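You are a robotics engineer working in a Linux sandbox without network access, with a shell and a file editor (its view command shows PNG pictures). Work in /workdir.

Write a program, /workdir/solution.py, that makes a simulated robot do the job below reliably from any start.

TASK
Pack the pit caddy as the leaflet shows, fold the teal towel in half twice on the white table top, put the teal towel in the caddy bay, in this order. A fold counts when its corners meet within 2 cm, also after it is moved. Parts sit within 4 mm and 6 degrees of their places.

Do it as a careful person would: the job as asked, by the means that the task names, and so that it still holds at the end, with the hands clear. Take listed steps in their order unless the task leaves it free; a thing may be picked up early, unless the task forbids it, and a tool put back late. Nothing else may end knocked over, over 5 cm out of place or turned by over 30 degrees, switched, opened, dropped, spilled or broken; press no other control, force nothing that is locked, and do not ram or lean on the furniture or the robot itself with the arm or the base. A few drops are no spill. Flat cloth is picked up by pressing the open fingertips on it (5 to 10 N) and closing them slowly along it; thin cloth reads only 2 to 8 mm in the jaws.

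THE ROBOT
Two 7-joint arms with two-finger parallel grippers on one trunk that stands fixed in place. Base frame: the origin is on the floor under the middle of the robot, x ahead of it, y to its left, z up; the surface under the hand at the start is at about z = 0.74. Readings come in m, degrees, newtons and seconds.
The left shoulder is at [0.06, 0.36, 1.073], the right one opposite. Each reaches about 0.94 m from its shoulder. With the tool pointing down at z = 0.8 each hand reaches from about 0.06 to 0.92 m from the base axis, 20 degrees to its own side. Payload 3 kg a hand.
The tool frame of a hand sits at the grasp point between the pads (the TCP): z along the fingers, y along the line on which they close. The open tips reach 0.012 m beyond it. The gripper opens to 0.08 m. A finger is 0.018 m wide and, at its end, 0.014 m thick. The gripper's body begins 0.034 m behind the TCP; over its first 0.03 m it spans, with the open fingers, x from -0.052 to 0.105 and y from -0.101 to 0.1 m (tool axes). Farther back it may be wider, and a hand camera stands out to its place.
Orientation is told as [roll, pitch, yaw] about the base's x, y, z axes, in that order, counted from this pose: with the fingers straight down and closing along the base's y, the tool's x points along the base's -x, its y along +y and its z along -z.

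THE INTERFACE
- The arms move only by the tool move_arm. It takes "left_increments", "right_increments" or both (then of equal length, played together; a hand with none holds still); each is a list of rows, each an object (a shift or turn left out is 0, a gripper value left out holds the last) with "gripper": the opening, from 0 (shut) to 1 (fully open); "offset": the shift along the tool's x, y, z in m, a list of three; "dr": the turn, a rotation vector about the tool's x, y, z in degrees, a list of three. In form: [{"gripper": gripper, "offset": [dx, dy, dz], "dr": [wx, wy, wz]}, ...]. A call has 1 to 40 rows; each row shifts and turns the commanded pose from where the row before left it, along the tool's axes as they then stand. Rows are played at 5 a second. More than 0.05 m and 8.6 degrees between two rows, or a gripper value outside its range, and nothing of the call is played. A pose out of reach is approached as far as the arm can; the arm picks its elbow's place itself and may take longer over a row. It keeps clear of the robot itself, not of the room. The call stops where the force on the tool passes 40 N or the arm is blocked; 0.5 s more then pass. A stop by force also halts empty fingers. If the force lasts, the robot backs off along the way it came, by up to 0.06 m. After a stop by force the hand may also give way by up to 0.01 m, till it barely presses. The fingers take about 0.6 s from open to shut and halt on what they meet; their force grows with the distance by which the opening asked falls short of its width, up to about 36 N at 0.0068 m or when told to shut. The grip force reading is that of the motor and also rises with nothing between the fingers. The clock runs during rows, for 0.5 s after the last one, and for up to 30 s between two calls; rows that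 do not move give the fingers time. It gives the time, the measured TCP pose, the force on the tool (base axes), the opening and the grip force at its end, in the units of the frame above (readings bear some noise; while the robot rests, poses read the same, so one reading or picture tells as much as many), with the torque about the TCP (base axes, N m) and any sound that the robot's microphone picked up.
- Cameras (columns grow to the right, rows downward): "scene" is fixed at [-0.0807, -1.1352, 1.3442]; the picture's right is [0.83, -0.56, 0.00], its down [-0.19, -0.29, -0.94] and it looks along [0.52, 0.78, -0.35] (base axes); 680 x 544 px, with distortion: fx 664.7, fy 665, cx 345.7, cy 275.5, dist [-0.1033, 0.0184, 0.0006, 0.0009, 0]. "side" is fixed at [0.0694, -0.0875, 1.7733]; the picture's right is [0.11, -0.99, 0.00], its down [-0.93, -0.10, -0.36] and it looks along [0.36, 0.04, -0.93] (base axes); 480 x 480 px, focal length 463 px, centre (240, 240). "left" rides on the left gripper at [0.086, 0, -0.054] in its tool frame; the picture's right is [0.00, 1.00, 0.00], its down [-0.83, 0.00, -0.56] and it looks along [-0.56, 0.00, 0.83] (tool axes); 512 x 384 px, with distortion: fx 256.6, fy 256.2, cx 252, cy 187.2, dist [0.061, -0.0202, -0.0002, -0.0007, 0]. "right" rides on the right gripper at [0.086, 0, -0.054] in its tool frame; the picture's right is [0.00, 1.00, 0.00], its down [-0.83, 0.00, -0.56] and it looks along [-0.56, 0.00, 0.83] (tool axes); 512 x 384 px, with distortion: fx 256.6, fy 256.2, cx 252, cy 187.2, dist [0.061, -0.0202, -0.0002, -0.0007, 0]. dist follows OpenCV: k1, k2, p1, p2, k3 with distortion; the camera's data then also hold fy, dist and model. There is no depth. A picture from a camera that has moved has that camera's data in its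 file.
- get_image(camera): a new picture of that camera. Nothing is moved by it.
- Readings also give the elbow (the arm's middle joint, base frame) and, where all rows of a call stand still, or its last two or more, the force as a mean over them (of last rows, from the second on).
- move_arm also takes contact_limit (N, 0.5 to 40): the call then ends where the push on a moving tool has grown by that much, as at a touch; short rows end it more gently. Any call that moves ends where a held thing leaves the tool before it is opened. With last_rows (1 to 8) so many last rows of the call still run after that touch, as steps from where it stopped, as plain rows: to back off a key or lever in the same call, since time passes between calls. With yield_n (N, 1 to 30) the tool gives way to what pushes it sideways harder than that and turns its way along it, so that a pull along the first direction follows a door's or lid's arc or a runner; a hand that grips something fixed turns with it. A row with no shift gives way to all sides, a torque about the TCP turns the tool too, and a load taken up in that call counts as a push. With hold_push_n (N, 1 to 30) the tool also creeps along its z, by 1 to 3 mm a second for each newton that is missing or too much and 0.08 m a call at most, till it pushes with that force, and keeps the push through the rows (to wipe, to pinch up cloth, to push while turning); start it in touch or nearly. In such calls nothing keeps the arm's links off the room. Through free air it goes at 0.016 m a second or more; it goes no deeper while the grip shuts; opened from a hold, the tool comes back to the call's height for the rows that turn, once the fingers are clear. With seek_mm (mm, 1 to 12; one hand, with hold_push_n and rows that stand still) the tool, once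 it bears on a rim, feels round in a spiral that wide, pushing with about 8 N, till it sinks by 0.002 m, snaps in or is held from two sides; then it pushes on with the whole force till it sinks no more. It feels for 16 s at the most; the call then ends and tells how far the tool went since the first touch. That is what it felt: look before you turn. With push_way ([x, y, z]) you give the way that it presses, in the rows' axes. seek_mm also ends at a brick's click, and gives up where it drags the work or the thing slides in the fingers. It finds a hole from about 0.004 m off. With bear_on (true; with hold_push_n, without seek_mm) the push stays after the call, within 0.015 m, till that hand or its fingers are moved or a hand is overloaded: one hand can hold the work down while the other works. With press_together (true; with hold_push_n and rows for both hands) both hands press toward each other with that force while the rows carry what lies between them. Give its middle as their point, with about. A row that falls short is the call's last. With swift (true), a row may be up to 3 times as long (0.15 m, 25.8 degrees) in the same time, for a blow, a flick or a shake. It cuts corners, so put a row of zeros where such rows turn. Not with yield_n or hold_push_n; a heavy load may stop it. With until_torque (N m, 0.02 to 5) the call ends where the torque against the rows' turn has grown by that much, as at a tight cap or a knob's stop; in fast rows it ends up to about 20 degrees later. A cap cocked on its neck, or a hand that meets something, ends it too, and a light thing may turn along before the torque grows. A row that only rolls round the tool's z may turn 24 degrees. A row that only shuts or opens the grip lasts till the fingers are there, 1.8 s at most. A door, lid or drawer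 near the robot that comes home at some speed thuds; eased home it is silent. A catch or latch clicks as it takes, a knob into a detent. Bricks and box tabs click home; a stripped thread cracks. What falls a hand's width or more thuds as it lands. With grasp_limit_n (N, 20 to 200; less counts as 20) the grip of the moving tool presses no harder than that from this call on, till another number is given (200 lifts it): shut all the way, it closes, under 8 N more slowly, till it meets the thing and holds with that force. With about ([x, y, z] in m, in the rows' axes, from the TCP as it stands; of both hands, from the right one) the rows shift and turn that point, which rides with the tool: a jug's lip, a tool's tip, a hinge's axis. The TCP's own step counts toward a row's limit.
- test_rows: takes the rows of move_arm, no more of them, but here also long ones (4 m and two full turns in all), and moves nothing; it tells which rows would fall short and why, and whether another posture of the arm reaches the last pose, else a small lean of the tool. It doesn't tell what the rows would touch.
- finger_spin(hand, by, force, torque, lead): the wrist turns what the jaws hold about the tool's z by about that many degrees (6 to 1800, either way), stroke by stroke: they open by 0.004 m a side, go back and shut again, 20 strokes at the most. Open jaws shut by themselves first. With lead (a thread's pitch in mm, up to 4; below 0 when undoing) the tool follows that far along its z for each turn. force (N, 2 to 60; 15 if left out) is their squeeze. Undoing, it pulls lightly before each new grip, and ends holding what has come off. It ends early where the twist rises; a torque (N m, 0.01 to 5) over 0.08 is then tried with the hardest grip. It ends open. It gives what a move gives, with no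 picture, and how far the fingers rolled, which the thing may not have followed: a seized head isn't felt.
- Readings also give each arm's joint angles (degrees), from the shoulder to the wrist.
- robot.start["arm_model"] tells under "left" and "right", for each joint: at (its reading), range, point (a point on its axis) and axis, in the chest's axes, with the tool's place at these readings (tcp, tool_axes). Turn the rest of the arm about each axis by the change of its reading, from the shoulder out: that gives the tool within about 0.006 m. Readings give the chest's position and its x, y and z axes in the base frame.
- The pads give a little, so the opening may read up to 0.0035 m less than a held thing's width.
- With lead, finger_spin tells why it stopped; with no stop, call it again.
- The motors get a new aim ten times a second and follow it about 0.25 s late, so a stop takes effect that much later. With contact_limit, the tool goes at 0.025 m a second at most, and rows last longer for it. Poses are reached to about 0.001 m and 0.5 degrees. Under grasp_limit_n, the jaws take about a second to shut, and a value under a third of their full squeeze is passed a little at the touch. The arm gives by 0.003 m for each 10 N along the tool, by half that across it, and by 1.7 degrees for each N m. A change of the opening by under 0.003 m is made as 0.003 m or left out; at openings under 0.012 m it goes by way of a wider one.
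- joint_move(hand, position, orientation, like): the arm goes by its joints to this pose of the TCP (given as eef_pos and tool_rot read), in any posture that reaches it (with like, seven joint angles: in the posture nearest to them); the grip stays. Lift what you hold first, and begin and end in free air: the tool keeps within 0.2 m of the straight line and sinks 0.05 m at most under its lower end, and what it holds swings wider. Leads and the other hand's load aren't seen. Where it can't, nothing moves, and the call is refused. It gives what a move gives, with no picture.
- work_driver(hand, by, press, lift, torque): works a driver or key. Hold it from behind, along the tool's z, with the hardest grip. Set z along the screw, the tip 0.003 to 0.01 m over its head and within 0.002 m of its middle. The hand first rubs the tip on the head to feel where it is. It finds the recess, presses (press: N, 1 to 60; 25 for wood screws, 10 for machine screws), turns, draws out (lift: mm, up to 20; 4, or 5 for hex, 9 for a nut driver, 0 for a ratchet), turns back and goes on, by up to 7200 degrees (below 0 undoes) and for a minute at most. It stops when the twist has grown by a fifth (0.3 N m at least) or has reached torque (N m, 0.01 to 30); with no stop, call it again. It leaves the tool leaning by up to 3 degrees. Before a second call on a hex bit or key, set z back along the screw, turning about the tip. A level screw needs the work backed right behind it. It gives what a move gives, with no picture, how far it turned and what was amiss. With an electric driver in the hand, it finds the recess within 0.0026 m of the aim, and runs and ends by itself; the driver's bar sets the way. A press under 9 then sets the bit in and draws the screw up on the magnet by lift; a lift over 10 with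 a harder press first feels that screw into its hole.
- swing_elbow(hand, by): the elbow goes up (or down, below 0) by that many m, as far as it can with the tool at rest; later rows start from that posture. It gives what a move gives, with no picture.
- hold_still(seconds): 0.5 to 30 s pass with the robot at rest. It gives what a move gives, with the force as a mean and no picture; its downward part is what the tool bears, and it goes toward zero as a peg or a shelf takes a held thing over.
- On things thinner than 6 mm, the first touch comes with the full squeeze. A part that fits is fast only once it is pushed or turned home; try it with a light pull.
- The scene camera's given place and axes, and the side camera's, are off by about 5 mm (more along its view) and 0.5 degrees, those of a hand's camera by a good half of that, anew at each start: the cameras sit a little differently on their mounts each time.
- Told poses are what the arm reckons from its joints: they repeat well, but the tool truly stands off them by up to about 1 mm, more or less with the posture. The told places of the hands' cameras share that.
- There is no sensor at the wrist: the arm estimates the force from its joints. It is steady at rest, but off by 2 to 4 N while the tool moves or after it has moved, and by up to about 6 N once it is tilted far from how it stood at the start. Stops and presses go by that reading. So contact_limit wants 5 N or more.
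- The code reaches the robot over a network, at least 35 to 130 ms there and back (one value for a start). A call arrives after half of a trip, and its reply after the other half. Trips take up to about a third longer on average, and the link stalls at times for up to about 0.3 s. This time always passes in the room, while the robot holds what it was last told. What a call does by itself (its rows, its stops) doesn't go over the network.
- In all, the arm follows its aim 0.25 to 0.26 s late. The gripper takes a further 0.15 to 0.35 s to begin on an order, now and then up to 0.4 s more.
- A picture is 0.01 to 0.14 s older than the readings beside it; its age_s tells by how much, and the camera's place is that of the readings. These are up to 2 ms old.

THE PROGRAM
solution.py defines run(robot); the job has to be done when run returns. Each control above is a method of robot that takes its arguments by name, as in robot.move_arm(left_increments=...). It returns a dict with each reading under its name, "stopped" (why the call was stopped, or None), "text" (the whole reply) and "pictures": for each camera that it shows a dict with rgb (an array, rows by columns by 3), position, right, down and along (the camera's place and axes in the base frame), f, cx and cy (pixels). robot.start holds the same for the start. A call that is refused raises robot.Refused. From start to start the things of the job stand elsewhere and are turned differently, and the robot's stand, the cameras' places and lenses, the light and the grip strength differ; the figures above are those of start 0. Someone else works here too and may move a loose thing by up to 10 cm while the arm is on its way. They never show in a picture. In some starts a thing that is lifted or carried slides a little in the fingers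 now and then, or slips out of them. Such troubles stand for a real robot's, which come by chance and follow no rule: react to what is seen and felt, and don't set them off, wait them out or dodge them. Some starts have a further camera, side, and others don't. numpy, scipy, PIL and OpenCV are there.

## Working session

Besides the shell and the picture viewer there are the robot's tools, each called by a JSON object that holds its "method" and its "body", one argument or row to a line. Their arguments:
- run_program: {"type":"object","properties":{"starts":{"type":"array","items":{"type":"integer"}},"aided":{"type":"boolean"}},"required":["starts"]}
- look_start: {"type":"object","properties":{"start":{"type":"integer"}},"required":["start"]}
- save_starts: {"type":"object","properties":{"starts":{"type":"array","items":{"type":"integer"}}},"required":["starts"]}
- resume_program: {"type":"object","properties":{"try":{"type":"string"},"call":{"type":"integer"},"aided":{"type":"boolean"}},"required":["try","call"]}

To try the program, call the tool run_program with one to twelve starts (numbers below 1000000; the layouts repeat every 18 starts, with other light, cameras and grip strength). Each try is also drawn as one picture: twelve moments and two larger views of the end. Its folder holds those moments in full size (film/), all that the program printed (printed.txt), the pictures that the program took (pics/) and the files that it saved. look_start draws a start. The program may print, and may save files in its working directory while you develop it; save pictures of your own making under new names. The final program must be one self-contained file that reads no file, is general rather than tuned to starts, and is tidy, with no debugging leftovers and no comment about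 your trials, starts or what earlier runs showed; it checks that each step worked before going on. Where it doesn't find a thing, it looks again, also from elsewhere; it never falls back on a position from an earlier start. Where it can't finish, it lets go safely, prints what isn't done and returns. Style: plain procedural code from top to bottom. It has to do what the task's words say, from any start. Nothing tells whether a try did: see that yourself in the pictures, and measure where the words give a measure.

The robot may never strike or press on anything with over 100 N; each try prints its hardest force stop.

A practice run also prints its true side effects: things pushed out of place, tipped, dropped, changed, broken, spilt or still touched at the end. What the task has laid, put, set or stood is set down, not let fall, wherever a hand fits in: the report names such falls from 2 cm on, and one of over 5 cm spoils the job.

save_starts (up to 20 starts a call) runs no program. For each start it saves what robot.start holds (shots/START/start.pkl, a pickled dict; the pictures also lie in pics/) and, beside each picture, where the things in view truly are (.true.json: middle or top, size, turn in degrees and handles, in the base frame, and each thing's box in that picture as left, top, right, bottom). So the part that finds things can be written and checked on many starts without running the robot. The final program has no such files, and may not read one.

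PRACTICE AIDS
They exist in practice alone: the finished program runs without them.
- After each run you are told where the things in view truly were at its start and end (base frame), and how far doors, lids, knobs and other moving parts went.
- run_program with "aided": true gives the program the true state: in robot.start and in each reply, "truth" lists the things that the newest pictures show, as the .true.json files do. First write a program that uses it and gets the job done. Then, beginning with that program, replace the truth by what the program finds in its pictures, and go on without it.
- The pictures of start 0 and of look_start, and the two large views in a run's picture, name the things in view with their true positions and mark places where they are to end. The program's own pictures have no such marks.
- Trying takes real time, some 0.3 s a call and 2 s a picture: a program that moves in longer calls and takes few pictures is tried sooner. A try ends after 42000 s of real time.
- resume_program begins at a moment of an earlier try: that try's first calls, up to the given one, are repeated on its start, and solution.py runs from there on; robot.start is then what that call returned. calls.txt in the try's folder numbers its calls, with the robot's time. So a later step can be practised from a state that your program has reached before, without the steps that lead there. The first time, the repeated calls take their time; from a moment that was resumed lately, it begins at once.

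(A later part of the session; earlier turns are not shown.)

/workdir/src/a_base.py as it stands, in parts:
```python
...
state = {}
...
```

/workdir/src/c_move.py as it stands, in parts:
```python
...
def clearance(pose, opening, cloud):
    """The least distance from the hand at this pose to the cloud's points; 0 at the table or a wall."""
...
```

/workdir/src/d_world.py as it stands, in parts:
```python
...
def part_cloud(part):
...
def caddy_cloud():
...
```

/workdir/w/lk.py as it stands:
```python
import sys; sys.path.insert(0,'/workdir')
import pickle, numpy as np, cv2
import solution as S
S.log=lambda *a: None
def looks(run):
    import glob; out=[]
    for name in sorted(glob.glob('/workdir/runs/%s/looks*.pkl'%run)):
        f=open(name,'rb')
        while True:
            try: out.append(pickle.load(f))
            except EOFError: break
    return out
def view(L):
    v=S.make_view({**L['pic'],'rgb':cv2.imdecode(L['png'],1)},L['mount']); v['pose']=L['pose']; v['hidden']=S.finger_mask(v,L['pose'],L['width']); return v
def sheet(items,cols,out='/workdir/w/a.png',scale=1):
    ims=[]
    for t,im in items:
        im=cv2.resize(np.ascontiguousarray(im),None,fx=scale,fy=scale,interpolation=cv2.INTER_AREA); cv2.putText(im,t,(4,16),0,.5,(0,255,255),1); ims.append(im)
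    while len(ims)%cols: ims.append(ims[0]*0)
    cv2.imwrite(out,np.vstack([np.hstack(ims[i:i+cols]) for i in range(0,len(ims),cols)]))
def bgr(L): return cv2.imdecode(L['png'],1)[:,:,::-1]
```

View /workdir/w/a.png

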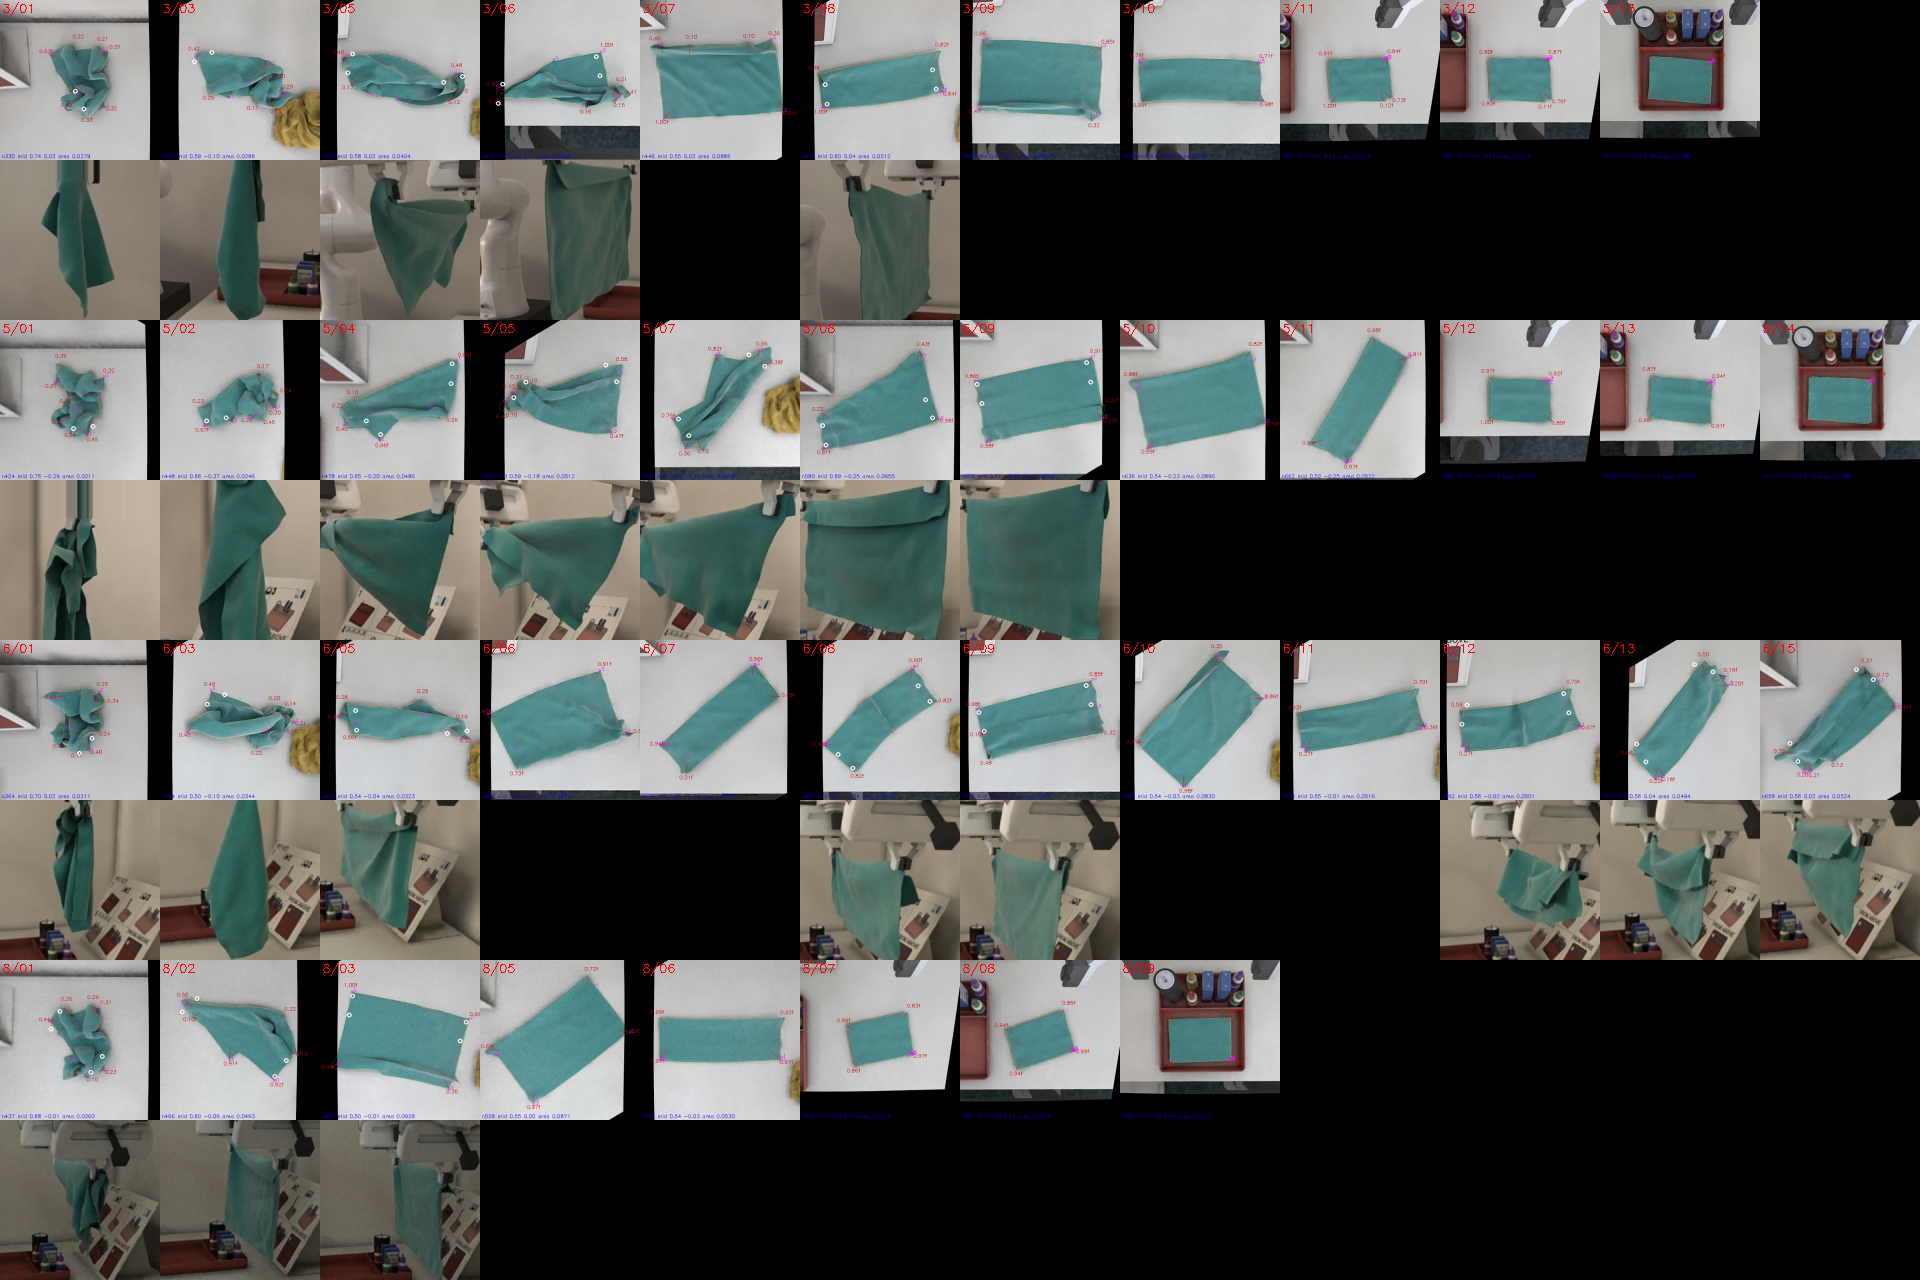

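```bash
cd /workdir && sed -n 36,56p runs/059_start13/log.txt | cut -c1-330; cat src/g_pack.py
```

```text
  34   45.5  survey  -> None 1 [<dark wheel [344.3 100.3 740. ] z[0. 0.] y-0 s1.00>, <dark wheel [449.6  80.2 740. ] z[0. 0.] y-0 s0.99>, <dark wheel [698.5  -1.  740. ] z[0. 0.] y-0 s0.98>, <blue pack [580.3  14.3 740. ] z[0. 0.] y104 s0.73>, <blue pack [378.8  32.2 740. ] z[0. 0.] y73 s0.64>, <purple bottle [ 572.5 -144.2  740
  35   48.3  plan_transfer -> None 
  35   48.3  plan_transfer -> None 
  35   48.3  plan_transfer -> None 
  35   48.3  > shift  <dark wheel [344.3 100.3 740. ] z[0. 0.] y-0 s1.00> 0.02
  37   49.5    in_reach -> True 
  38   49.5    in_reach -> True 
  38   49.5   plan_transfer -> [[   0.3443    0.1003    0.761     0.      -20.     -100.0328], <dark wheel [ 427.3 -153.6  740. ] z[0. 0.] y90 s1.00>, 0.154] 
  38   49.5   > pick_up  left <dark wheel [344.3 100.3 740. ] z[0. 0.] y-0 s1.00> [   0.3443    0.1003    0.761     0.      -20.     -100.0328] 0.154
  40   53.7    likeness [view40l] <dark wheel [346.9 102.9 740. ] z[0. 0.] y-0 s1.00> 1
  40   53.7    nothing_moved -> True 
  42   55.8    likeness [view42l] <dark wheel [347.  101.2 740. ] z[0. 0.] y-0 s1.00> 0.7906
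  43   55.8    STOP stopped in row 1 (left hand): the force on the tool passed its limit at 110 N (the readings are from after the stop); the commanded pose is now the measured one [] [l, [0.3477 0.1016 0.7773], [ 1.6 -1.4  1.4], 0.0756]
  43   57.8   pick_up -> None 
  43   57.8  shift -> True 
  43   57.8 fill_seat -> None cpu2.4
  43   57.8 > fill_seat  seat(dark wheel 0.029)
  45   62.9   refit_caddy [view45l] [0.4573 0.2785 0.1649] -> [[0.457  0.2787 0.1684], 0.9844] 
  45   62.9  survey  -> None 1 [<dark wheel [344.  100.5 740. ] z[0. 0.] y-0 s1.00>, <dark wheel [449.4  80.2 740. ] z[0. 0.] y-0 s0.99>, <dark wheel [698.4  -0.9 740. ] z[0. 0.] y-0 s0.98>, <blue pack [580.   14.3 740. ] z[0. 0.] y105 s0.74>, <blue pack [378.4  32.1 740. ] z[0. 0.] y73 s0.64>, <purple bottle [ 572.4 -144.4  740
  46   65.8  plan_transfer -> None 
  46   65.8  plan_transfer -> None 


# ---------------------------------------------------------------- packing the caddy

# Where a part is held, counted from its foot: standing, and when it has fallen over.
GRIP_HEIGHTS = {"wheel": (0.021, 0.0125), "pack": (0.082, 0.072), "bottle": (0.0705, 0.044)}
# The hand's pitch for packing. A wheel is held aslant, so that the post passes beside the hand.
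PACKING_PITCHES = {"wheel": (38,), "pack": (0, 20), "bottle": (0, 20)}
SHIFTING_PITCHES, RIGHTING_PITCHES = (0, -20, 20), (42, 55, -20, -33)
GRIP_FORCE, GRIP_ROOM, RELEASE_ROOM = 25, 0.018, 0.006


def grip_at(pose, part):
    """The part as seen from the tool frame at this pose, with its width between the fingers."""
    axes = tool_axes(pose).T @ part["axes"]
    width = {"wheel": 2 * WHEEL_RADIUS, "pack": PACK_SIZE[np.abs(axes[1]).argmax()],
             "bottle": 0.0176 if stands(part) else 0.028}[part["kind"]]
    return {"width": width, **part, "foot": (part["foot"] - pose[:3]) @ tool_axes(pose), "axes": axes}


def span_of(grip):
    """How wide the part is between the open fingers, which is more than its width if it lies askew."""
    points = part_cloud(grip)
    between = (np.abs(points[:, 0]) < 0.012) & (np.abs(points[:, 2]) < 0.011)
    return max(grip["width"], 2 * np.abs(points[between, 1]).max(initial=0) - 0.001)


def in_hand(hand, grip):
    pose = state["pose"][hand]
    return {**grip, "foot": pose[:3] + tool_axes(pose) @ grip["foot"], "axes": tool_axes(pose) @ grip["axes"]}


def holding_pose(hand, grip, goal):
    """The pose at which the held part is at the goal."""
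    axes = goal["axes"] @ grip["axes"].T
    pose = pose_from(goal["foot"] - axes @ grip["foot"], axes)
    pose[5] = wrist_yaw(hand, pose, pose[5])[0]
    return pose


def rating(hand, pose, opening, room, cloud):
    """How good a pose is for the hand, if it comes down on it with room to spare; None if it won't do."""
    load = effort({hand: np.array([pose, raised(pose, 0.12)])})
    if load >= 1:
        return None
    gap = room * 0.7
    for by in (0, 0.02, 0.05):
        gap = min(gap, clearance(raised(pose, by), opening + room, cloud) + by / 50)
        if gap < room / 5:
            return None
    return gap - 0.006 * load - 2e-5 * abs(pose[5]) - 1e-4 * abs(pose[4])


def near_to(part, cloud):
    return cloud[np.linalg.norm(cloud - part["foot"], axis=1) < 0.33]


def grasps_for(hand, part, pitches, cloud):
    """Poses in which a hand can take the part, the best first."""
    axis = part["axes"][:, 2]
    place = part["foot"] + axis * GRIP_HEIGHTS[part["kind"]][not stands(part)]
    place[2] = max(place[2], state["table"] + 0.018)
    first = heading(part["axes"][:, 0] if stands(part) else axis)
    any_yaw = pitches == SHIFTING_PITCHES or (stands(part) and part["kind"] != "pack")
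    cloud, rated = near_to(part, cloud), []
    for yaw, pitch in lattice(first + np.arange(0, 360, 10 if any_yaw else 180), pitches):
        pose = np.r_[place, 0, pitch, wrist_yaw(hand, place, yaw)[0]]
        grip = grip_at(pose, part)
        opening = span_of(grip)
        value = rating(hand, pose, opening, GRIP_ROOM, cloud) if opening + GRIP_ROOM < 0.08 else None
        if value is not None:
            rated.append((value - opening + grip["width"], pose))
    return [pose for _, pose in sorted(rated, key=lambda pair: -pair[0])]


def puts_for(hand, grip, goals, cloud):
    """The goals to which the hand can bring the held part, each with the hand's pose there, the best first."""
    rated = []
    for goal in goals:
        pose = holding_pose(hand, grip, goal)
        if abs(pose[3]) < 5 and abs(pose[4]) < 72:
            value = rating(hand, pose, grip["width"], RELEASE_ROOM, near_to(goal, cloud))
            if value is not None:
                rated.append((value - goal["cost"], goal, pose))
    return [(goal, pose) for _, goal, pose in sorted(rated, key=lambda entry: -entry[0])]


def carry_height(start, end, cloud):
    """A height at which the hand and its part pass over everything between two poses."""
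    lowest = POST_TOP + 0.015 + max(start[2], end[2] if abs(start[4] - end[4]) > 5 else 0) - state["table"]
    for height in np.arange(lowest, SAFE_HEIGHT, 0.03):
        if all(clearance(at_height(pose, height), 0.08, cloud) > 0.015 for pose in segment(start, end, 12)):
            return height
    return SAFE_HEIGHT


def plan_transfer(robot, hand, part, goals, pitches):
    """How a hand can bring the part to one of the goals: its grasp, that goal and the height between; or None."""
    cloud = obstacles([part])
    grasps, tests = grasps_for(hand, part, pitches, cloud), 0
    while grasps and goals and tests < 16:
        grasp = grasps[0]
        grasps = [other for other in grasps if np.abs(other - grasp).max() > 12]
        tests += 1
        if not in_reach(robot, {hand: [at_height(grasp, 0.2), grasp]}):
            continue
        for goal, put in puts_for(hand, grip_at(grasp, part), goals, cloud)[:7:2]:
            height = carry_height(grasp, put, cloud)
            above = at_height(grasp, height)
            tests += 1
            if in_reach(robot, {hand: [above, grasp, above, at_height(put, height), put]}):
                return grasp, goal, height
    return None


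def nothing_moved(view):
    """Whether the loose parts that show in this view are still where they were found."""
    for part in state["parts"]:
        distance = np.linalg.norm(middle_of(part) - view["at"])
        nearer = [part_cloud(other) for other in state["parts"]
                  if np.linalg.norm(middle_of(other) - view["at"]) < distance - 1e-6]
        if distance < 0.35 and part_likeness([covered(view, nearer + packed_clouds())], part,
                                             in_view=0.12, unseen=1.0) < 0.25:
            return False
    return True


def holds(hand, grip):
    return abs(state["width"][hand] + 0.001 - grip["width"]) < 0.004


def let_go(robot, hand, height):
    """Opens the fingers a little and draws the hand straight up to this height."""
    set_jaws(robot, hand, state["width"][hand] + RELEASE_ROOM + 0.001)
    go(robot, hand, raised(state["aim"][hand], 0.025), step=0.01)
    go(robot, hand, at_height(state["aim"][hand], height))


def pick_up(robot, hand, part, grasp, height):
    """Takes the part and lifts it; returns how it sits in the hand, or None."""
    grip = grip_at(grasp, part)
    if hop(robot, {hand: at_height(grasp, max(height, 0.2))}, opening=span_of(grip) + GRIP_ROOM):
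        return None
    for over in (0.04, 0.0):
        view = look(robot, hand)
        part, share = refit([view], part)
        if share < 0.4 or part_likeness([view], part) < 0.35 or (over and not nothing_moved(view)):
            return None
        grasp = holding_pose(hand, grip, part)
        trust_readings(hand)
        if go(robot, hand, raised(grasp, over), **({"step": 0.02} if over else {"contact_limit": 8})):
            return None
    width = set_jaws(robot, hand, 0, grasp_limit_n=GRIP_FORCE) + 0.001
    if not grip["width"] - 0.004 < width < span_of(grip) + 0.004:
        let_go(robot, hand, height)
        return None
    grip = grip_at(state["pose"][hand], {**part, "width": width})
    grip["foot"][1] = 0.0
    seen, share = refit([look(robot, hand)], in_hand(hand, grip), (0.002, 0.0002, 0, 0, 0, 0), turn(grasp[5]))
    if share > 0.5:
        grip = grip_at(state["pose"][hand], seen)
    if go(robot, hand, raised(grasp, 0.03), step=0.015) is None:
        go(robot, hand, at_height(grasp, height))
    return grip


def check_grip(view, hand, grip):
    """How the part sits in the hand now that it may have slid; None if it is gone."""
    if not holds(hand, grip):
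        return None
    frame = turn(state["pose"][hand][5])
    seen, share = refit([view], in_hand(hand, grip), (0.0003, 0, 0.004, 0, 0, 0), frame, (12, 6, 3, 2))
    turned, better = refit([view], seen, (0.004, 0, 0.004, 0, 8, 0), frame, (16, 10, 6, 3, 2))
    if better > max(share + 0.15, 0.5):
        seen, share = turned, better
    return grip_at(state["pose"][hand], seen) if share > 0.4 else grip


def carry(robot, hand, grip, goal, height):
    """Brings the held part over the goal; False if it is lost or the arm doesn't get there."""
    for _ in range(3):
        if not holds(hand, grip):
            return False
        if go(robot, hand, at_height(state["aim"][hand], height),
              at_height(holding_pose(hand, grip, goal), height)) is None:
            return True
    return False


def set_down(robot, hand, grip, goal, height):
    """Carries the held part to a free place on the table, or as far as the arm gets, and leaves it there."""
    arrived = carry(robot, hand, grip, goal, height)
    grip = check_grip(look(robot, hand), hand, grip)
    if grip is not None:
        put = holding_pose(hand, grip, goal)
        if arrived:
            go(robot, hand, raised(put, 0.02), step=0.02)
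        go(robot, hand, at_height(state["aim"][hand], put[2] - state["table"] - 0.004), contact_limit=6)
        let_go(robot, hand, height)


def seat_goal(seat, spin, lift):
    """The part in its seat, turned about its axis and released a little over its rest."""
    part = seated(seat)
    return {**part, "foot": part["foot"] + UP * lift, "axes": turn(spin) @ part["axes"],
            "spin": spin, "lift": lift, "cost": 0.3 * lift}


def insert(robot, grip, seat, goal, height):
    """Lowers the left hand's part into its seat. Returns whether it went in, and the grip if it is still held."""
    clear = seat["rim"] - seat["rest"] - goal["lift"]
    for nudge in ((0, 0), (0, 0), (1, 0), (-1, 0), (0, 1), (0, -1)):
        if not carry(robot, "left", grip, goal, height):
            break
        for close in (False, True):
            view = look(robot, "left")
            grip = check_grip(view, "left", grip)
            if grip is None:
                return False, None
            if not follow_caddy(covered(view, [part_cloud(in_hand("left", grip))]), search=not close) and not close:
                return False, grip
            goal = seat_goal(seat, goal["spin"], goal["lift"])
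            put = holding_pose("left", grip, goal) + np.r_[0.0015 * np.array(nudge), 0, 0, 0, 0]
            trust_readings("left")
            if np.linalg.norm(put[:2] - state["aim"]["left"][:2]) > 0.004:
                go(robot, "left", np.r_[put[:2], state["aim"]["left"][2], put[3:]])
            go(robot, "left", raised(put, clear + (0.004 if close else 0.012)), step=0.02)
        for push in (6, 10):
            go(robot, "left", raised(put, 0 if goal["lift"] else -0.002), contact_limit=push)
            if state["pose"]["left"][2] < put[2] + 0.003 and holds("left", grip):
                return True, grip
    return False, grip if holds("left", grip) else None


def free_places(part, count=6):
    """Points on the bare table, near the caddy and far from other things, where there is room for the part."""
    cells = table_cells(0.03)
    cells = cells[cells[:, 2] == state["table"]]
    round_about = cells[:, None] + np.vstack([arc(0.07, 0, count=8), np.zeros(3)])
    white = np.nan_to_num([sample(layer(view, "white"), project(view, round_about)) for view in state["views"]])
    cells = cells[white.max(axis=0).min(axis=1) > 0.5]
    room = cKDTree(obstacles([part])[:, :2]).query(cells[:, :2])[0]
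    merit = np.minimum(room, 0.13) - 0.15 * np.linalg.norm(cells - in_caddy([0.03, -0.25]), axis=1)
    merit[room < (0.045 if stands(part) else 0.065)] = -np.inf
    places = []
    while len(places) < count and np.isfinite(merit).any():
        places.append(cells[merit.argmax()])
        merit[np.linalg.norm(cells - places[-1], axis=1) < 0.05] = -np.inf
    return places


def transfer(robot, part, goals, pitches):
    """Has one of the hands bring the part to one of the goals on the table; False if neither can."""
    for hand in HANDS:
        if goals and grasps_for(hand, part, pitches, obstacles([part])):
            hop(robot, {OTHER[hand]: rest_pose(OTHER[hand])})
            plan = plan_transfer(robot, hand, part, goals, pitches)
            if plan:
                grip = pick_up(robot, hand, part, plan[0], plan[2])
                if grip is not None:
                    set_down(robot, hand, grip, *plan[1:])
                return True
    return False


def shift(robot, part, least):
    """Stands the part where it can be taken for packing, or lays it where it can be stood up.

    A standing part goes at least so far. A wheel is laid flat by setting it on its rim, nearly level.
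    """
    kind, cloud, places = part["kind"], obstacles([part]), free_places(part)

    def goals_for(axes, height):
        return [{**resting_at(part, place, turn(yaw) @ axes, height), "cost": 0.0005 * rank}
                for rank, place in enumerate(places) for yaw in range(0, 360, 30)]

    standing = goals_for(np.eye(3), HEIGHTS[kind] / 2)
    if kind == "pack":
        standing = [goal for goal in standing if grasps_for("left", goal, PACKING_PITCHES[kind], cloud)]
    else:
        standing = [goal for first in range(0, len(standing), 12) for goal in standing[first:first + 12]
                    * bool(grasps_for("left", standing[first], PACKING_PITCHES[kind], cloud))]
    if stands(part):
        return transfer(robot, part, [goal for goal in standing if length(goal["foot"] - part["foot"]) >= least],
                        SHIFTING_PITCHES)
    if kind == "wheel":
        standing = goals_for(turn(0, 25), 0.024) + goals_for(turn(0, 155), 0.024)
    if transfer(robot, part, standing, RIGHTING_PITCHES):
        return True
    level = CADDY_FLOOR * (np.abs(caddy_spots(middle_of(part))) < CADDY_HALF).all()
    lying = [goal for goal in goals_for(part["axes"], middle_of(part)[2] - state["table"] - level)
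             if any(puts_for("left", grip_at(grasp, goal), standing[:24], cloud)
                    for grasp in grasps_for("left", goal, RIGHTING_PITCHES, cloud))]
    return transfer(robot, part, lying, SHIFTING_PITCHES)


def make_room(robot, parts):
    """Shifts one of these parts, which can't be packed from where they are, or else a part next to one."""
    def distance(other):
        return min(length(other["foot"] - part["foot"]) for part in parts)

    for part in sorted(state["parts"], key=distance):
        least = 0.06 if distance(part) else 0.02 * (part["kind"] != "pack")
        if distance(part) < 0.17 and shift(robot, part, least):
            return


def fill_seat(robot, seat):
    """One attempt at bringing a fitting part into the seat."""
    survey(robot)
    hop(robot, {"right": rest_pose("right")})
    kind = seat["kind"]
    fitting = [part for part in state["parts"] if (part["kind"], part["colour"]) == (kind, seat["colour"])]
    goals = [seat_goal(seat, spin, lift) for spin in range(0, 360, 180 if kind == "pack" else 10)
             for lift in ((0.0, 0.004, 0.008, 0.012, 0.015) if kind == "wheel" else (0.0,))]
    for part in sorted(filter(stands, fitting), key=lambda part: np.linalg.norm(part["foot"][:2] - state["caddy"][:2])):
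        plan = plan_transfer(robot, "left", part, goals, PACKING_PITCHES[kind])
        if plan:
            break
    else:
        if fitting:
            make_room(robot, fitting)
        return
    grasp, goal, height = plan
    grip = pick_up(robot, "left", part, grasp, height)
    if grip is None:
        return
    went_in, grip = insert(robot, grip, seat, goal, height)
    if went_in:
        let_go(robot, "left", 0.18)
        view = look(robot, "left")
        follow_caddy(covered(view, [part_cloud(seated(seat))]), search=False)
        seen, _ = refit([view], seated(seat), (0.002, 0.002, 0.002, 0, 0, 2))
        seat["filled"] = part_likeness([view], seen, above=0.01 if kind == "wheel" else 0.05) > 0.4
    elif grip is not None:
        set_down(robot, "left", grip, part, height)


def pack_caddy(robot):
    for seat in state["seats"]:
        for _ in range(10):
            fill_seat(robot, seat)
            if seat["filled"]:
                break
        else:
            raise Unfinished(f"a {seat['colour']} {seat['kind']} could not be packed")
    state["parts"] = []
```

```bash
cd /workdir && grep -m3 -n "survey" runs/059_start13/log.txt | tail -2 | sed 's/z\[0. 0.\]//g' | cut -c1-900; cd w; python3 - <<'E'
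from lk import *
Ls=[L for L in looks('059_start13') if L['n'] in (34,40,42,45)]
sheet([(str(L['n']),bgr(L)) for L in Ls],2)
L=Ls[2]; S.state.update(L['state']); S.state['heaps']={}
print(L['pose'])
for t in Ls[0]['truth']:
    if 'bottle' in t['name'] or 'pack' in t['name']: print(t['name'],t['middle'])
part=S.state['parts'][0]
for z in (.79,.777,.77,.761):
    pose=np.array([.3477,.1016,z,0,-20,-100.])
    print(z,[ (p['colour'],round(S.clearance(pose,.076,S.part_cloud(p)),4)) for p in S.state['parts']], S.clearance(pose,.076,S.caddy_cloud()))
E
```

```text
36:  34   45.5  survey  -> None 1 [<dark wheel [344.3 100.3 740. ]  y-0 s1.00>, <dark wheel [449.6  80.2 740. ]  y-0 s0.99>, <dark wheel [698.5  -1.  740. ]  y-0 s0.98>, <blue pack [580.3  14.3 740. ]  y104 s0.73>, <blue pack [378.8  32.2 740. ]  y73 s0.64>, <purple bottle [ 572.5 -144.2  740. ]  y0 s0.75>, <green bottle [442.3  11.1 740. ]  y0 s0.71>, <yellow bottle [317.  -53.9 740. ]  y0 s0.75>, <red bottle [427.  117.3 758. ] z[-3.8 57.2] y94 s0.41>] cpu1.8
54:  45   62.9  survey  -> None 1 [<dark wheel [344.  100.5 740. ]  y-0 s1.00>, <dark wheel [449.4  80.2 740. ]  y-0 s0.99>, <dark wheel [698.4  -0.9 740. ]  y-0 s0.98>, <blue pack [580.   14.3 740. ]  y105 s0.74>, <blue pack [378.4  32.1 740. ]  y73 s0.64>, <purple bottle [ 572.4 -144.4  740. ]  y0 s0.75>, <green bottle [441.8  11.2 740. ]  y0 s0.74>, <yellow bottle [316.5 -54.1 740. ]  y0 s0.76>, <red bottle [403.6 116.6 758. ] z[-10.5  56.3] y101 s0.41>] cpu1.9
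[   0.3465    0.1027    0.8009   -0.2     -20.2    -100.1   ]Traceback (most recent call last):
  File "<stdin>", line 7, in <module>
KeyError: 'middle'
```

View /workdir/w/a.png

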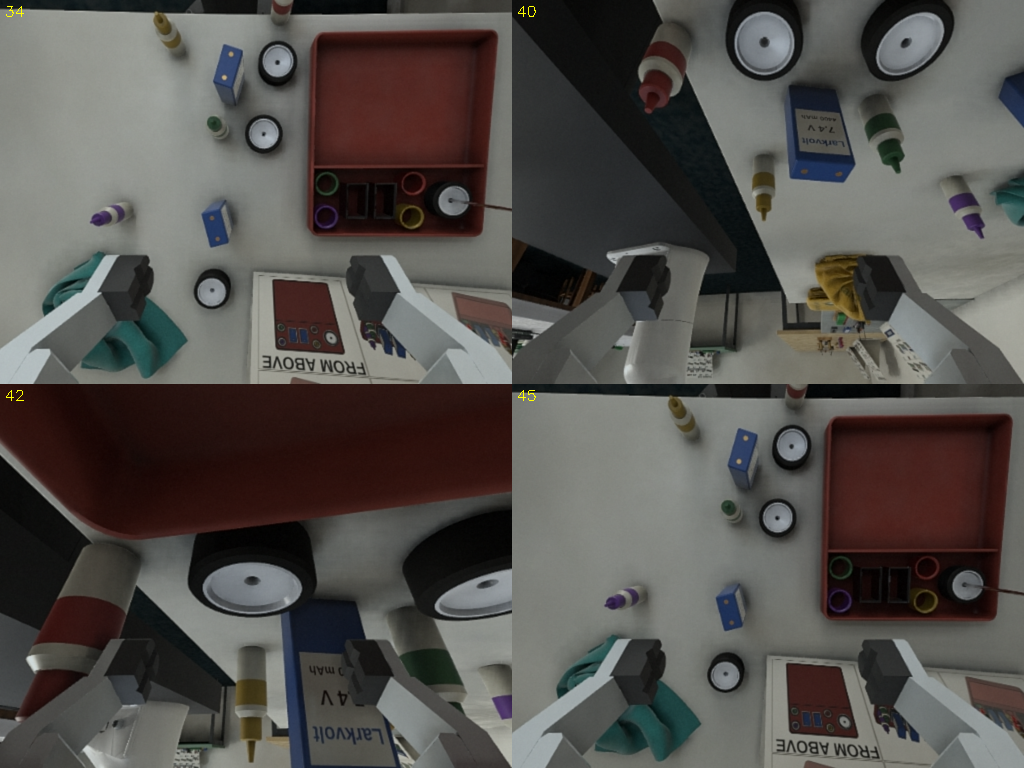

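```bash
cd /workdir; cat src/e_find.py
```

```text
# ---------------------------------------------------------------- finding the rigid things

def likeness(views, groups, feet, axes, in_view=0.03, unseen=0.0):
    """How well each pose (feet, axes) of a thing agrees with the views, from 0 to 1.

    A group is (points, their normals, layer name, whether that layer should be high).
    Where less than the share in_view of a group shows, the rest counts as unseen.
    """
    product = np.ones(len(feet))
    for points, normals, name, wanted in groups:
        total, weight = np.zeros(len(feet)), np.zeros(len(feet))
        where = feet[:, None] + points @ axes.transpose(0, 2, 1)
        facing = normals @ axes.transpose(0, 2, 1)
        for view in views:
            value = sample(layer(view, name), project(view, where))
            share = np.maximum(np.sum(facing * unit(view["at"] - where), axis=-1) - 0.15, 0) * np.isfinite(value)
            total += np.sum(share * np.nan_to_num(value if wanted else 1 - value), axis=1)
            weight += share.sum(axis=1)
        missing = np.maximum(in_view * len(points) - weight, 0)
        product *= (total + unseen * missing) / (weight + missing)
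    return product


def flat(points):
    return np.asarray(points, float), np.tile(UP, (len(points), 1))


def round_side(radius, heights, count=12):
    points = np.vstack([arc(radius, z, count=count) for z in heights])
    return points, unit(points * [1, 1, 0])


def joined(*patches):
    return np.vstack([patch[0] for patch in patches]), np.vstack([patch[1] for patch in patches])


def box_face(axis, sign, points):
    points = np.insert(np.asarray(points, float), axis, sign * PACK_SIZE[axis] / 2, axis=1)
    return points + UP * PACK_SIZE[2] / 2, np.tile(sign * np.eye(3)[axis], (len(points), 1))


def part_looks(kind, colour):
    """Patches on a part's surface and what they look like."""
    if kind == "wheel":
        tyre, dish = arc(0.0255, WHEEL_HEIGHT, count=16), arc(0.016, WHEEL_HEIGHT - 0.002, count=12)
        under = [(points * [1, 1, -1] + UP * WHEEL_HEIGHT, -flat(points)[1]) for points in (tyre, dish)]
        return [(*joined(flat(tyre), under[0], round_side(WHEEL_RADIUS, [0.007, 0.018])), "dark", True),
                (*joined(flat(dish), under[1]), "white", True)]
    if kind == "pack":
        faces = [box_face(1, sign, lattice([-0.009, 0.009], [-0.043, -0.02, 0.02, 0.043])) for sign in (-1, 1)]
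        faces += [box_face(2, sign, lattice([-0.009, 0.009], [-0.02, -0.007, 0.007, 0.02])) for sign in (-1, 1)]
        faces += [box_face(0, sign, lattice([-0.02, 0.0, 0.02], [-0.043, -0.02, 0.043])) for sign in (-1, 1)]
        labels = [box_face(0, sign, lattice([-0.015, 0.0, 0.015], [-0.007, 0.019, 0.035])) for sign in (-1, 1)]
        corners = lattice([-0.021, 0.021], [-0.032, 0.032], [0.096])
        return [(*joined(*faces), colour, True), (*joined(*labels, flat(corners)), colour, False)]
    cap = joined(round_side(0.008, [0.063, 0.071], 8), flat(arc(0.005, 0.074, count=8)))
    shoulder = arc(0.0125, 0.0545, count=12)
    plain = joined(round_side(0.014, [0.008, 0.022]), (shoulder, unit(shoulder * [1, 1, 0] + 0.015 * UP)))
    return [(*joined(cap, round_side(0.0135, [0.035, 0.045])), colour, True), (*cap, colour, True),
            (*plain, "white", True)]


def part_edges(kind, colour, foot, axes, view):
    """The edges by which a part is fitted in a view."""
    eye = (view["at"] - foot) @ axes
    toward = heading(eye)
    edges = []

    def add(points, shift, name="pale", least=0.12):
        edges.append((project(view, foot + points @ axes.T), project(view, foot + (points + shift) @ axes.T),
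                      name, least))

    def outward(points):
        return unit(points * [1, 1, 0]) * 0.001

    if kind == "wheel":
        face = WHEEL_HEIGHT if eye[2] > WHEEL_HEIGHT / 2 else 0.0
        dish = arc(DISH_RADIUS, face, count=72)
        add(dish, -outward(dish), least=0.25)
    elif kind == "pack":
        sign = np.sign(eye[0])
        label = np.c_[np.full(4, sign * PACK_SIZE[0] / 2), LABEL]
        for a, b in zip(label, np.roll(label, 1, axis=0)):
            add(segment(a, b, 12)[1:-1], (label.mean(axis=0) - (a + b) / 2) * 0.05, least=0.2)
        shows = np.sign(eye - UP * PACK_SIZE[2] / 2) * (np.abs(eye - UP * PACK_SIZE[2] / 2) > PACK_SIZE / 2)
        for along in range(3):
            i, j = (along + 1) % 3, (along + 2) % 3
            for a, b in lattice([-1, 1], [-1, 1]):
                corner = a * np.eye(3)[i] + b * np.eye(3)[j]
                line = (corner * (PACK_SIZE / 2 - PACK_ROUNDING) + UP * PACK_SIZE[2] / 2
                        + segment(-0.4, 0.4, 10)[:, None] * PACK_SIZE[along] * np.eye(3)[along])
                add(line, -corner * 0.001, colour, 0.35 if (shows[i] == a) != (shows[j] == b) else np.inf)
    else:
        wide = np.degrees(np.arccos(min(0.014 / np.hypot(*eye[:2]), 0.9))) * 0.8
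        add(arc(0.014, BAND[1], toward - wide, toward + wide, 14), UP * 0.001)
        add(arc(0.014, BAND[0], toward - wide, toward + wide, 14), -UP * 0.001)
        add(arc(0.0086, CAP[0], toward - 65, toward + 65, 10), -UP * 0.001)
        for sign in (-1, 1):
            side = np.r_[direction(toward + sign * wide / 0.8), 0]
            add(segment(BAND[0] + 0.002, BAND[1] - 0.002, 8)[:, None] * UP + 0.014 * side, -0.001 * side, colour, 0.3)
            add(segment(CAP[0] + 0.003, CAP[1] - 0.002, 6)[:, None] * UP + 0.0086 * side, -0.001 * side, colour, 0.3)
    return edges


def refit(views, part, leeway=(0.004, 0.004, 0, 0, 0, 5), frame=np.eye(3), reaches=(6, 4, 3, 2)):
    """The part fitted to the views' edges, and the share of them that it meets.

    Leeway is given as three shifts along and three turns about the axes of the frame.
    """
    pivot = part["foot"] + part["axes"] @ UP * HEIGHTS[part["kind"]] * 0.7

    def posed(change):
        twist = Rotation.from_rotvec(frame @ change[3:], degrees=True).as_matrix()
        return pivot + frame @ change[:3] + twist @ (part["foot"] - pivot), twist @ part["axes"]

    def outline(change, view):
        return part_edges(part["kind"], part["colour"], *posed(change), view)

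    change, share = fit_outline(views, outline, np.zeros(6), leeway, reaches)
    foot, axes = posed(change)
    return {**part, "foot": foot, "axes": axes}, share


def part_likeness(views, part, above=-1.0, **options):
    """The likeness of a part at its pose, going by what lies more than above over its foot."""
    looks = [(points[points[:, 2] > above], normals[points[:, 2] > above], name, wanted)
             for points, normals, name, wanted in part_looks(part["kind"], part["colour"])]
    return float(likeness(views, looks, part["foot"][None], part["axes"][None], **options)[0])


def middle_of(part):
    return part["foot"] + part["axes"] @ UP * HEIGHTS[part["kind"]] / 2


def stands(part):
    return part["axes"][2, 2] > 0.7


def resting_poses(kind, upright):
    """The ways in which a part can rest on a level: its axes and the height of its middle."""
    if upright:
        ways = [(np.eye(3), HEIGHTS[kind] / 2, 180 if kind == "pack" else 1)]
    elif kind == "pack":
        ways = [(turn(0, 90), PACK_SIZE[0] / 2, 360), (turn(0, 0, 90), PACK_SIZE[1] / 2, 360)]
    else:
        ways = [(turn(0, 90), WHEEL_RADIUS if kind == "wheel" else 0.014, 180 if kind == "wheel" else 360)]
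    return [(turn(yaw) @ axes, height) for axes, height, turns in ways for yaw in range(0, turns, 12)]


def resting_at(part, cell, axes, height):
    """The part with these axes and its middle at that height over the cell."""
    return {**part, "foot": cell + UP * height - axes @ UP * HEIGHTS[part["kind"]] / 2, "axes": axes}


def search_parts(views, kind, colour, count, cells, upright):
    """The likeliest poses of a kind of part on these cells, each with a score."""
    near = np.zeros(len(cells), bool)
    for view in views:
        gap = cv2.distanceTransform(np.uint8(~(layer(view, colour) > 0.6)), cv2.DIST_L2, 3)
        where = cells + UP * (HEIGHTS[kind] * 0.8 if upright else 0.02)
        slack = 0.026 if kind == "wheel" else 0.003 if upright else 0.015
        near |= sample(gap, project(view, where)) < slack * view["focal"][0] / np.linalg.norm(where - view["at"], axis=1)
    cells = cells[near]
    if not len(cells):
        return []
    blank, looks, ways = {"kind": kind, "colour": colour}, part_looks(kind, colour), resting_poses(kind, upright)
    scores = np.array([likeness(views, looks, resting_at(blank, cells, *way)["foot"], way[0][None]) for way in ways])
    found = []
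    for _ in range(count + 2):
        way, cell = np.unravel_index(scores.argmax(), scores.shape)
        if scores[way, cell] < 0.15:
            break
        part, share = refit(views, resting_at(blank, cells[cell], *ways[way]))
        found.append({**part, "score": part_likeness(views, part) * (0.3 + 0.7 * share)})
        scores[:, np.linalg.norm(cells - cells[cell], axis=1) < (0.045 if kind == "wheel" else 0.026)] = 0
    return found


def find_parts(views, kind, colour, count, cells):
    """Up to count parts of a kind, standing or fallen over on these cells (points on a level), best first."""
    found = []
    for upright in (True, False):
        candidates, found = found + search_parts(views, kind, colour, count, cells, upright), []
        for part in sorted(candidates, key=lambda part: -part["score"]):
            apart = 0.026 if all(map(stands, found + [part])) else 0.045
            if part["score"] > 0.3 and all(np.linalg.norm(middle_of(part) - middle_of(other)) > apart for other in found):
                found.append(part)
        if sum(part["score"] > 0.65 for part in found) >= count:
            break
    return found[:count]


def caddy_edges(frame, view):
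    edges = []

    def add(points, shift, name, least):
        edges.append((project(view, placed(frame, points)), project(view, placed(frame, points + shift)), name, least))

    for spot in RINGS.values():
        for radius, way in ((RING_RADII[1], -1), (RING_RADII[0], 1)):
            circle = arc(radius, RING_TOP, count=24)
            add(circle + np.r_[spot, 0], way * unit(circle * [1, 1, 0]) / 1000, "strong", 0.035)
    eye = (view["at"] - placed(frame, np.zeros(3))) @ turn(frame[2])
    corners = [arc(1.0, 0, first, first + 90, 6) for first in range(0, 360, 90)]
    middles = [np.r_[np.sign(corner[2, :2]) * (CADDY_HALF - CADDY_CORNER), 0] for corner in corners]
    line = np.vstack([np.vstack([segment(middles[k - 1], middles[k], 30)[1:-1], np.tile(middles[k], (6, 1))])
                      for k in range(4)])
    out = np.vstack([np.vstack([np.tile(corner[0], (28, 1)), corner]) for corner in corners])
    rim, foot = line + out * CADDY_CORNER + UP * RIM_HEIGHT, line + out * (CADDY_CORNER - FOOT_INSET) + UP * FOOT_HEIGHT
    outside = np.sum((eye - rim) * out, axis=1) / eye[2]
    add(rim, -out / 1000, "ruddy", np.where(outside < 0.06, 0.06, np.inf))
    add(foot, -out / 1000, "ruddy", np.where(outside < 0.06, np.inf, 0.04))
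    return edges


def refit_caddy(views, frame, reaches=(6, 4, 3, 2)):
    views = [covered(view, packed_clouds(frame)) for view in views]
    return fit_outline(views, caddy_edges, frame, [0.004, 0.004, 2.0], reaches)


def find_caddy(views):
    """The caddy's place and yaw, or None."""
    cells = block([0.1, -0.9, state["table"] + 0.02], [1.0, 0.9, state["table"] + 0.02], 0.005)
    rows = len(np.unique(cells[:, 0]))
    red = np.nan_to_num(np.array([sample(layer(view, "red"), project(view, cells)) for view in views])).max(axis=0)
    mass = ndimage.uniform_filter(red.reshape(rows, -1), 50).ravel()
    middle = cells[mass.argmax()]
    inner = lattice(span(-0.138, 0.138, 0.046), span(-0.118, 0.118, 0.04), [0.03])
    inner = inner[(np.abs(inner[:, :2]) > CADDY_HALF - 0.02).any(axis=1)]
    looks = [(*flat(inner), "white", False), (*flat(inner * [1.17, 1.2, 1]), "red", False)]
    frames = lattice(span(-0.06, 0.06, 0.006), span(-0.06, 0.06, 0.006), np.arange(-90, 90, 3.0))
    frames[:, :2] += middle[:2]
    feet = np.c_[frames[:, :2], np.full(len(frames), state["table"])]
    scores = likeness(views, looks, feet, Rotation.from_euler("z", frames[:, 2:], degrees=True).as_matrix())
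    alike = np.abs(frames[:, 2] - frames[scores.argmax(), 2]) < 20
    best = np.median(frames[alike & (scores >= 0.97 * scores.max())], axis=0)
    fits = [refit_caddy(views, best + [0, 0, flip], (8, 6, 4, 3, 2)) for flip in (0, 180)]
    frame, share = max(fits, key=lambda fit: fit[1])
    return np.r_[frame[:2], wrap(frame[2])] if share > 0.5 else None


def find_leaflet(views):
    """The middle of the leaflet's foot and its yaw, from its six red pictures; or None."""
    def on_sheet(spots):
        spots = np.array(spots, float)
        return (np.c_[0.5 * spots[:, 1], spots[:, 0], 0.866 * spots[:, 1]], np.tile([-0.866, 0, 0.5], (len(spots), 1)))

    pictures = [lattice([left - wide, left, left + wide], [up - 0.01, up + 0.01]) for left, up, wide in
                ((0.145, 0.043, 0.022), (0.008, 0.05, 0.035), (-0.135, 0.035, 0.036), (-0.135, 0.07, 0.036),
                 (0.145, 0.178, 0.03), (0.0, 0.17, 0.016), (-0.13, 0.173, 0.026))]
    blank = np.vstack([lattice([0.195, 0.08, -0.075, -0.193], [0.03, 0.06, 0.165]),
                       lattice([0.145, 0.0, -0.135], [0.004, 0.139])])
    looks = [(*on_sheet(np.vstack(pictures)), "red", True), (*on_sheet(blank), "red", False)]
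    frames = lattice(span(0.1, 0.55, 0.012), span(-0.45, 0.45, 0.015), [-24, -12, 0, 12, 24]) + state["caddy"] * [1, 1, 0]
    for reach in ((0.015, 0.02, 10), (0.005, 0.005, 2), None):
        feet = np.c_[frames[:, :2], np.full(len(frames), state["table"])]
        scores = likeness(views, looks, feet, Rotation.from_euler("z", frames[:, 2:], degrees=True).as_matrix(), 0.4)
        frame = frames[scores.argmax()]
        if reach:
            frames = frame + lattice(*[np.linspace(-r, r, 9) for r in reach])
    return frame if scores.max() > 0.4 else None


def heap_cloud(views, colour, cells, tallest):
    """Points in a heap of cloth: above the cells, wherever all views show its colour."""
    def shown(points):
        seen = np.array([sample(layer(view, colour), project(view, points)) for view in views])
        return np.isfinite(seen).any(axis=0) & ~(seen < 0.4).any(axis=0)

    cells = cells[shown(cells)]
    points = np.vstack([cells + UP * height for height in span(0.005, tallest, 0.012)])
    return points[shown(points)]
```

```bash
cd /workdir && awk '$1>=296 && $1<=316' runs/059_start12/log.txt | grep -v "likeness\|refit" | cut -c1-200; echo; awk '$1>=372 && $1<=382 || $1>=549 && $1<=558' runs/059_start12/log.txt | grep "SWING\|STOP" | cut -c1-200; echo; awk '$1>=300 && $1<=316 || $1>=340&&$1<=346' runs/059_start13/log.txt | grep "SWING\|STOP\|pick_up" | cut -c1-200; for s in 0 2 3 5 6 8 10 12 13 16; do echo -n "$s:"; grep -c "by:0.1}" runs/059_start$s/log.txt; done | tr '\n' ' '
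```

```text
 297  357.9   in_reach -> True 
 298  357.9   in_reach -> True 
 298  357.9  plan_transfer -> [[  0.3005  -0.1571   0.8105   0.       0.     -10.    ], <red bottle [474.  258.8 744. ] z[0. 0.] y-60>, 0.2035] 
 298  357.9  > pick_up  left <red bottle [ 300.5 -157.1  740. ] z[0. 0.] y0 s0.77> [  0.3005  -0.1571   0.8105   0.       0.     -10.    ] 0.2035
 300  361.7   nothing_moved -> True 
 303  364.1   move None [] [l, [ 0.3009 -0.1567  0.8107], [-0.4 -0.2 -1.5], 0.036]
 304  367.8   set_jaws  left 0 -> 0.0173 
 307  370.2  pick_up -> <red bottle [-0.3  0.1 70.5] z[-0.2  0. ] y170 s0.77> 
 307  370.2  > insert  <red bottle [-0.3  0.1 70.5] z[-0.2  0. ] y170 s0.77> seat(red bottle 0.004) <red bottle [474.  258.8 744. ] z[0. 0.] y-60> 0.2035
 308  370.2   STOP stopped in row 13 (left hand): the arm was blocked (forearm on something outside); the commanded pose is now the measured one [] [l, [0.4689 0.2459 0.9444], [ 0.4 -0.3 -1.8], 0.0171
 309  373.5   STOP stopped in row 2 (left hand): the arm was blocked (forearm on something outside); the commanded pose is now the measured one [] [l, [0.4717 0.2503 0.9433], [-0.4  0.7 -2.8], 0.0171]
 310  374.6   STOP stopped in row 2 (left hand): the arm was blocked (forearm on something outside); the commanded pose is now the measured one [] [l, [0.4712 0.2516 0.9426], [-0.4 -0.5 -1.5], 0.0171]
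 310  375.8  insert -> [False, <red bottle [-0.3  0.1 70.5] z[-0.2  0. ] y170 s0.77>] 
 310  375.8  > set_down  left <red bottle [-0.3  0.1 70.5] z[-0.2  0. ] y170 s0.77> <red bottle [ 300.5 -157.1  740. ] z[0. 0.] y0 s0.77> 0.2035
 312  379.7   check_grip view312l left <red bottle [-0.3  0.1 70.5] z[-0.2  0. ] y170 s0.77> -> <red bottle [-0.4  0.1 70.7] z[-0.2  0. ] y170 s0.77> 
 314  382.3   STOP stopped in row 1 (left hand): touch; the commanded pose now lies on the row's line, as far along as the tool got [] [l, [ 0.3005 -0.1577  0.8102], [ 0.3  0.4 -2.2], 0.0171]
 315  385.5   set_jaws  left 0.0241 -> 0.0241 

 373  458.4 SWING {hand:left,by:0.2} [0.1192, 0.235, 1.369] [0.071, -0.376, 1.399]
 374  459.7 SWING {hand:right,by:0.2} [0.1178, 0.235, 1.369] [0.071, -0.376, 1.399]
 378  464.3   STOP stopped in row 14 (left hand): the arm was blocked; the commanded pose is now the measured one [] [l, [0.4454 0.382  1.0805], [-1.1  1.  -2.2], 0.0799]
 550  830.8 SWING {hand:left,by:0.2} [0.119, 0.277, 1.383] [0.0391, -0.3919, 1.397]
 551  831.6 SWING {hand:right,by:0.2} [0.119, 0.277, 1.383] [0.0391, -0.3919, 1.397]
 555  834.0   STOP stopped in row 13 (left hand): the arm was blocked (forearm on something outside); the commanded pose is now the measured one [] [l, [0.4231 0.2233 1.0866], [ 0.7 -0.1 -2.7], 0.0799

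 301  379.1  > pick_up  left <yellow bottle [316.8 -54.5 740. ] z[0. 0.] y0 s0.76> [ 0.3168 -0.0545  0.8105  0.      0.      0.    ] 0.2035
 310  391.4  pick_up -> <yellow bottle [-0.5 -0.1 70.6] z[ 0.1 -0.1] y-180 s0.76> 
 311  391.4   STOP stopped in row 9 (left hand): the arm was blocked (forearm on something outside); the commanded pose is now the measured one [] [l, [0.4603 0.1457 0.9442], [1.5 3.7 1. ], 0.0171]
 312  394.3   SWING {hand:left,by:0.1} [0.2531, 0.5668, 1.236] [0.0671, -0.3849, 1.399]
 313  395.0   STOP stopped in row 3 (left hand): the arm was blocked (forearm on something outside); the commanded pose is now the measured one [] [l, [0.4625 0.1492 0.9428], [1.1 1.  0.4], 0.0171]
 314  396.8   SWING {hand:left,by:0.1} [0.1801, 0.4571, 1.361] [0.0671, -0.3849, 1.399]
 316  400.0   SWING {hand:left,by:0.1} [0.1771, 0.416, 1.373] [0.0671, -0.3849, 1.399]
 340  431.3   > pick_up  left <red bottle [361.7 116.1 758. ] z[-4.8 57.1] y95 s0.41> [  0.3581   0.16     0.758    0.       0.     -45.2122] 0.151
 342  435.4   pick_up -> None 
 343  435.4   STOP stopped in row 4 (left hand): the arm was blocked (forearm on something outside); the commanded pose is now the measured one [] [l, [0.3584 0.1597 1.0043], [1.  0.8 0.7], 0.08] [r, 
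 344  436.7   SWING {hand:left,by:0.1} [0.0111, 0.427, 1.389] [0.065, -0.385, 1.399]
0:0 2:0 3:9 5:0 6:4 8:1 10:0 12:1 13:6 16:0 
```

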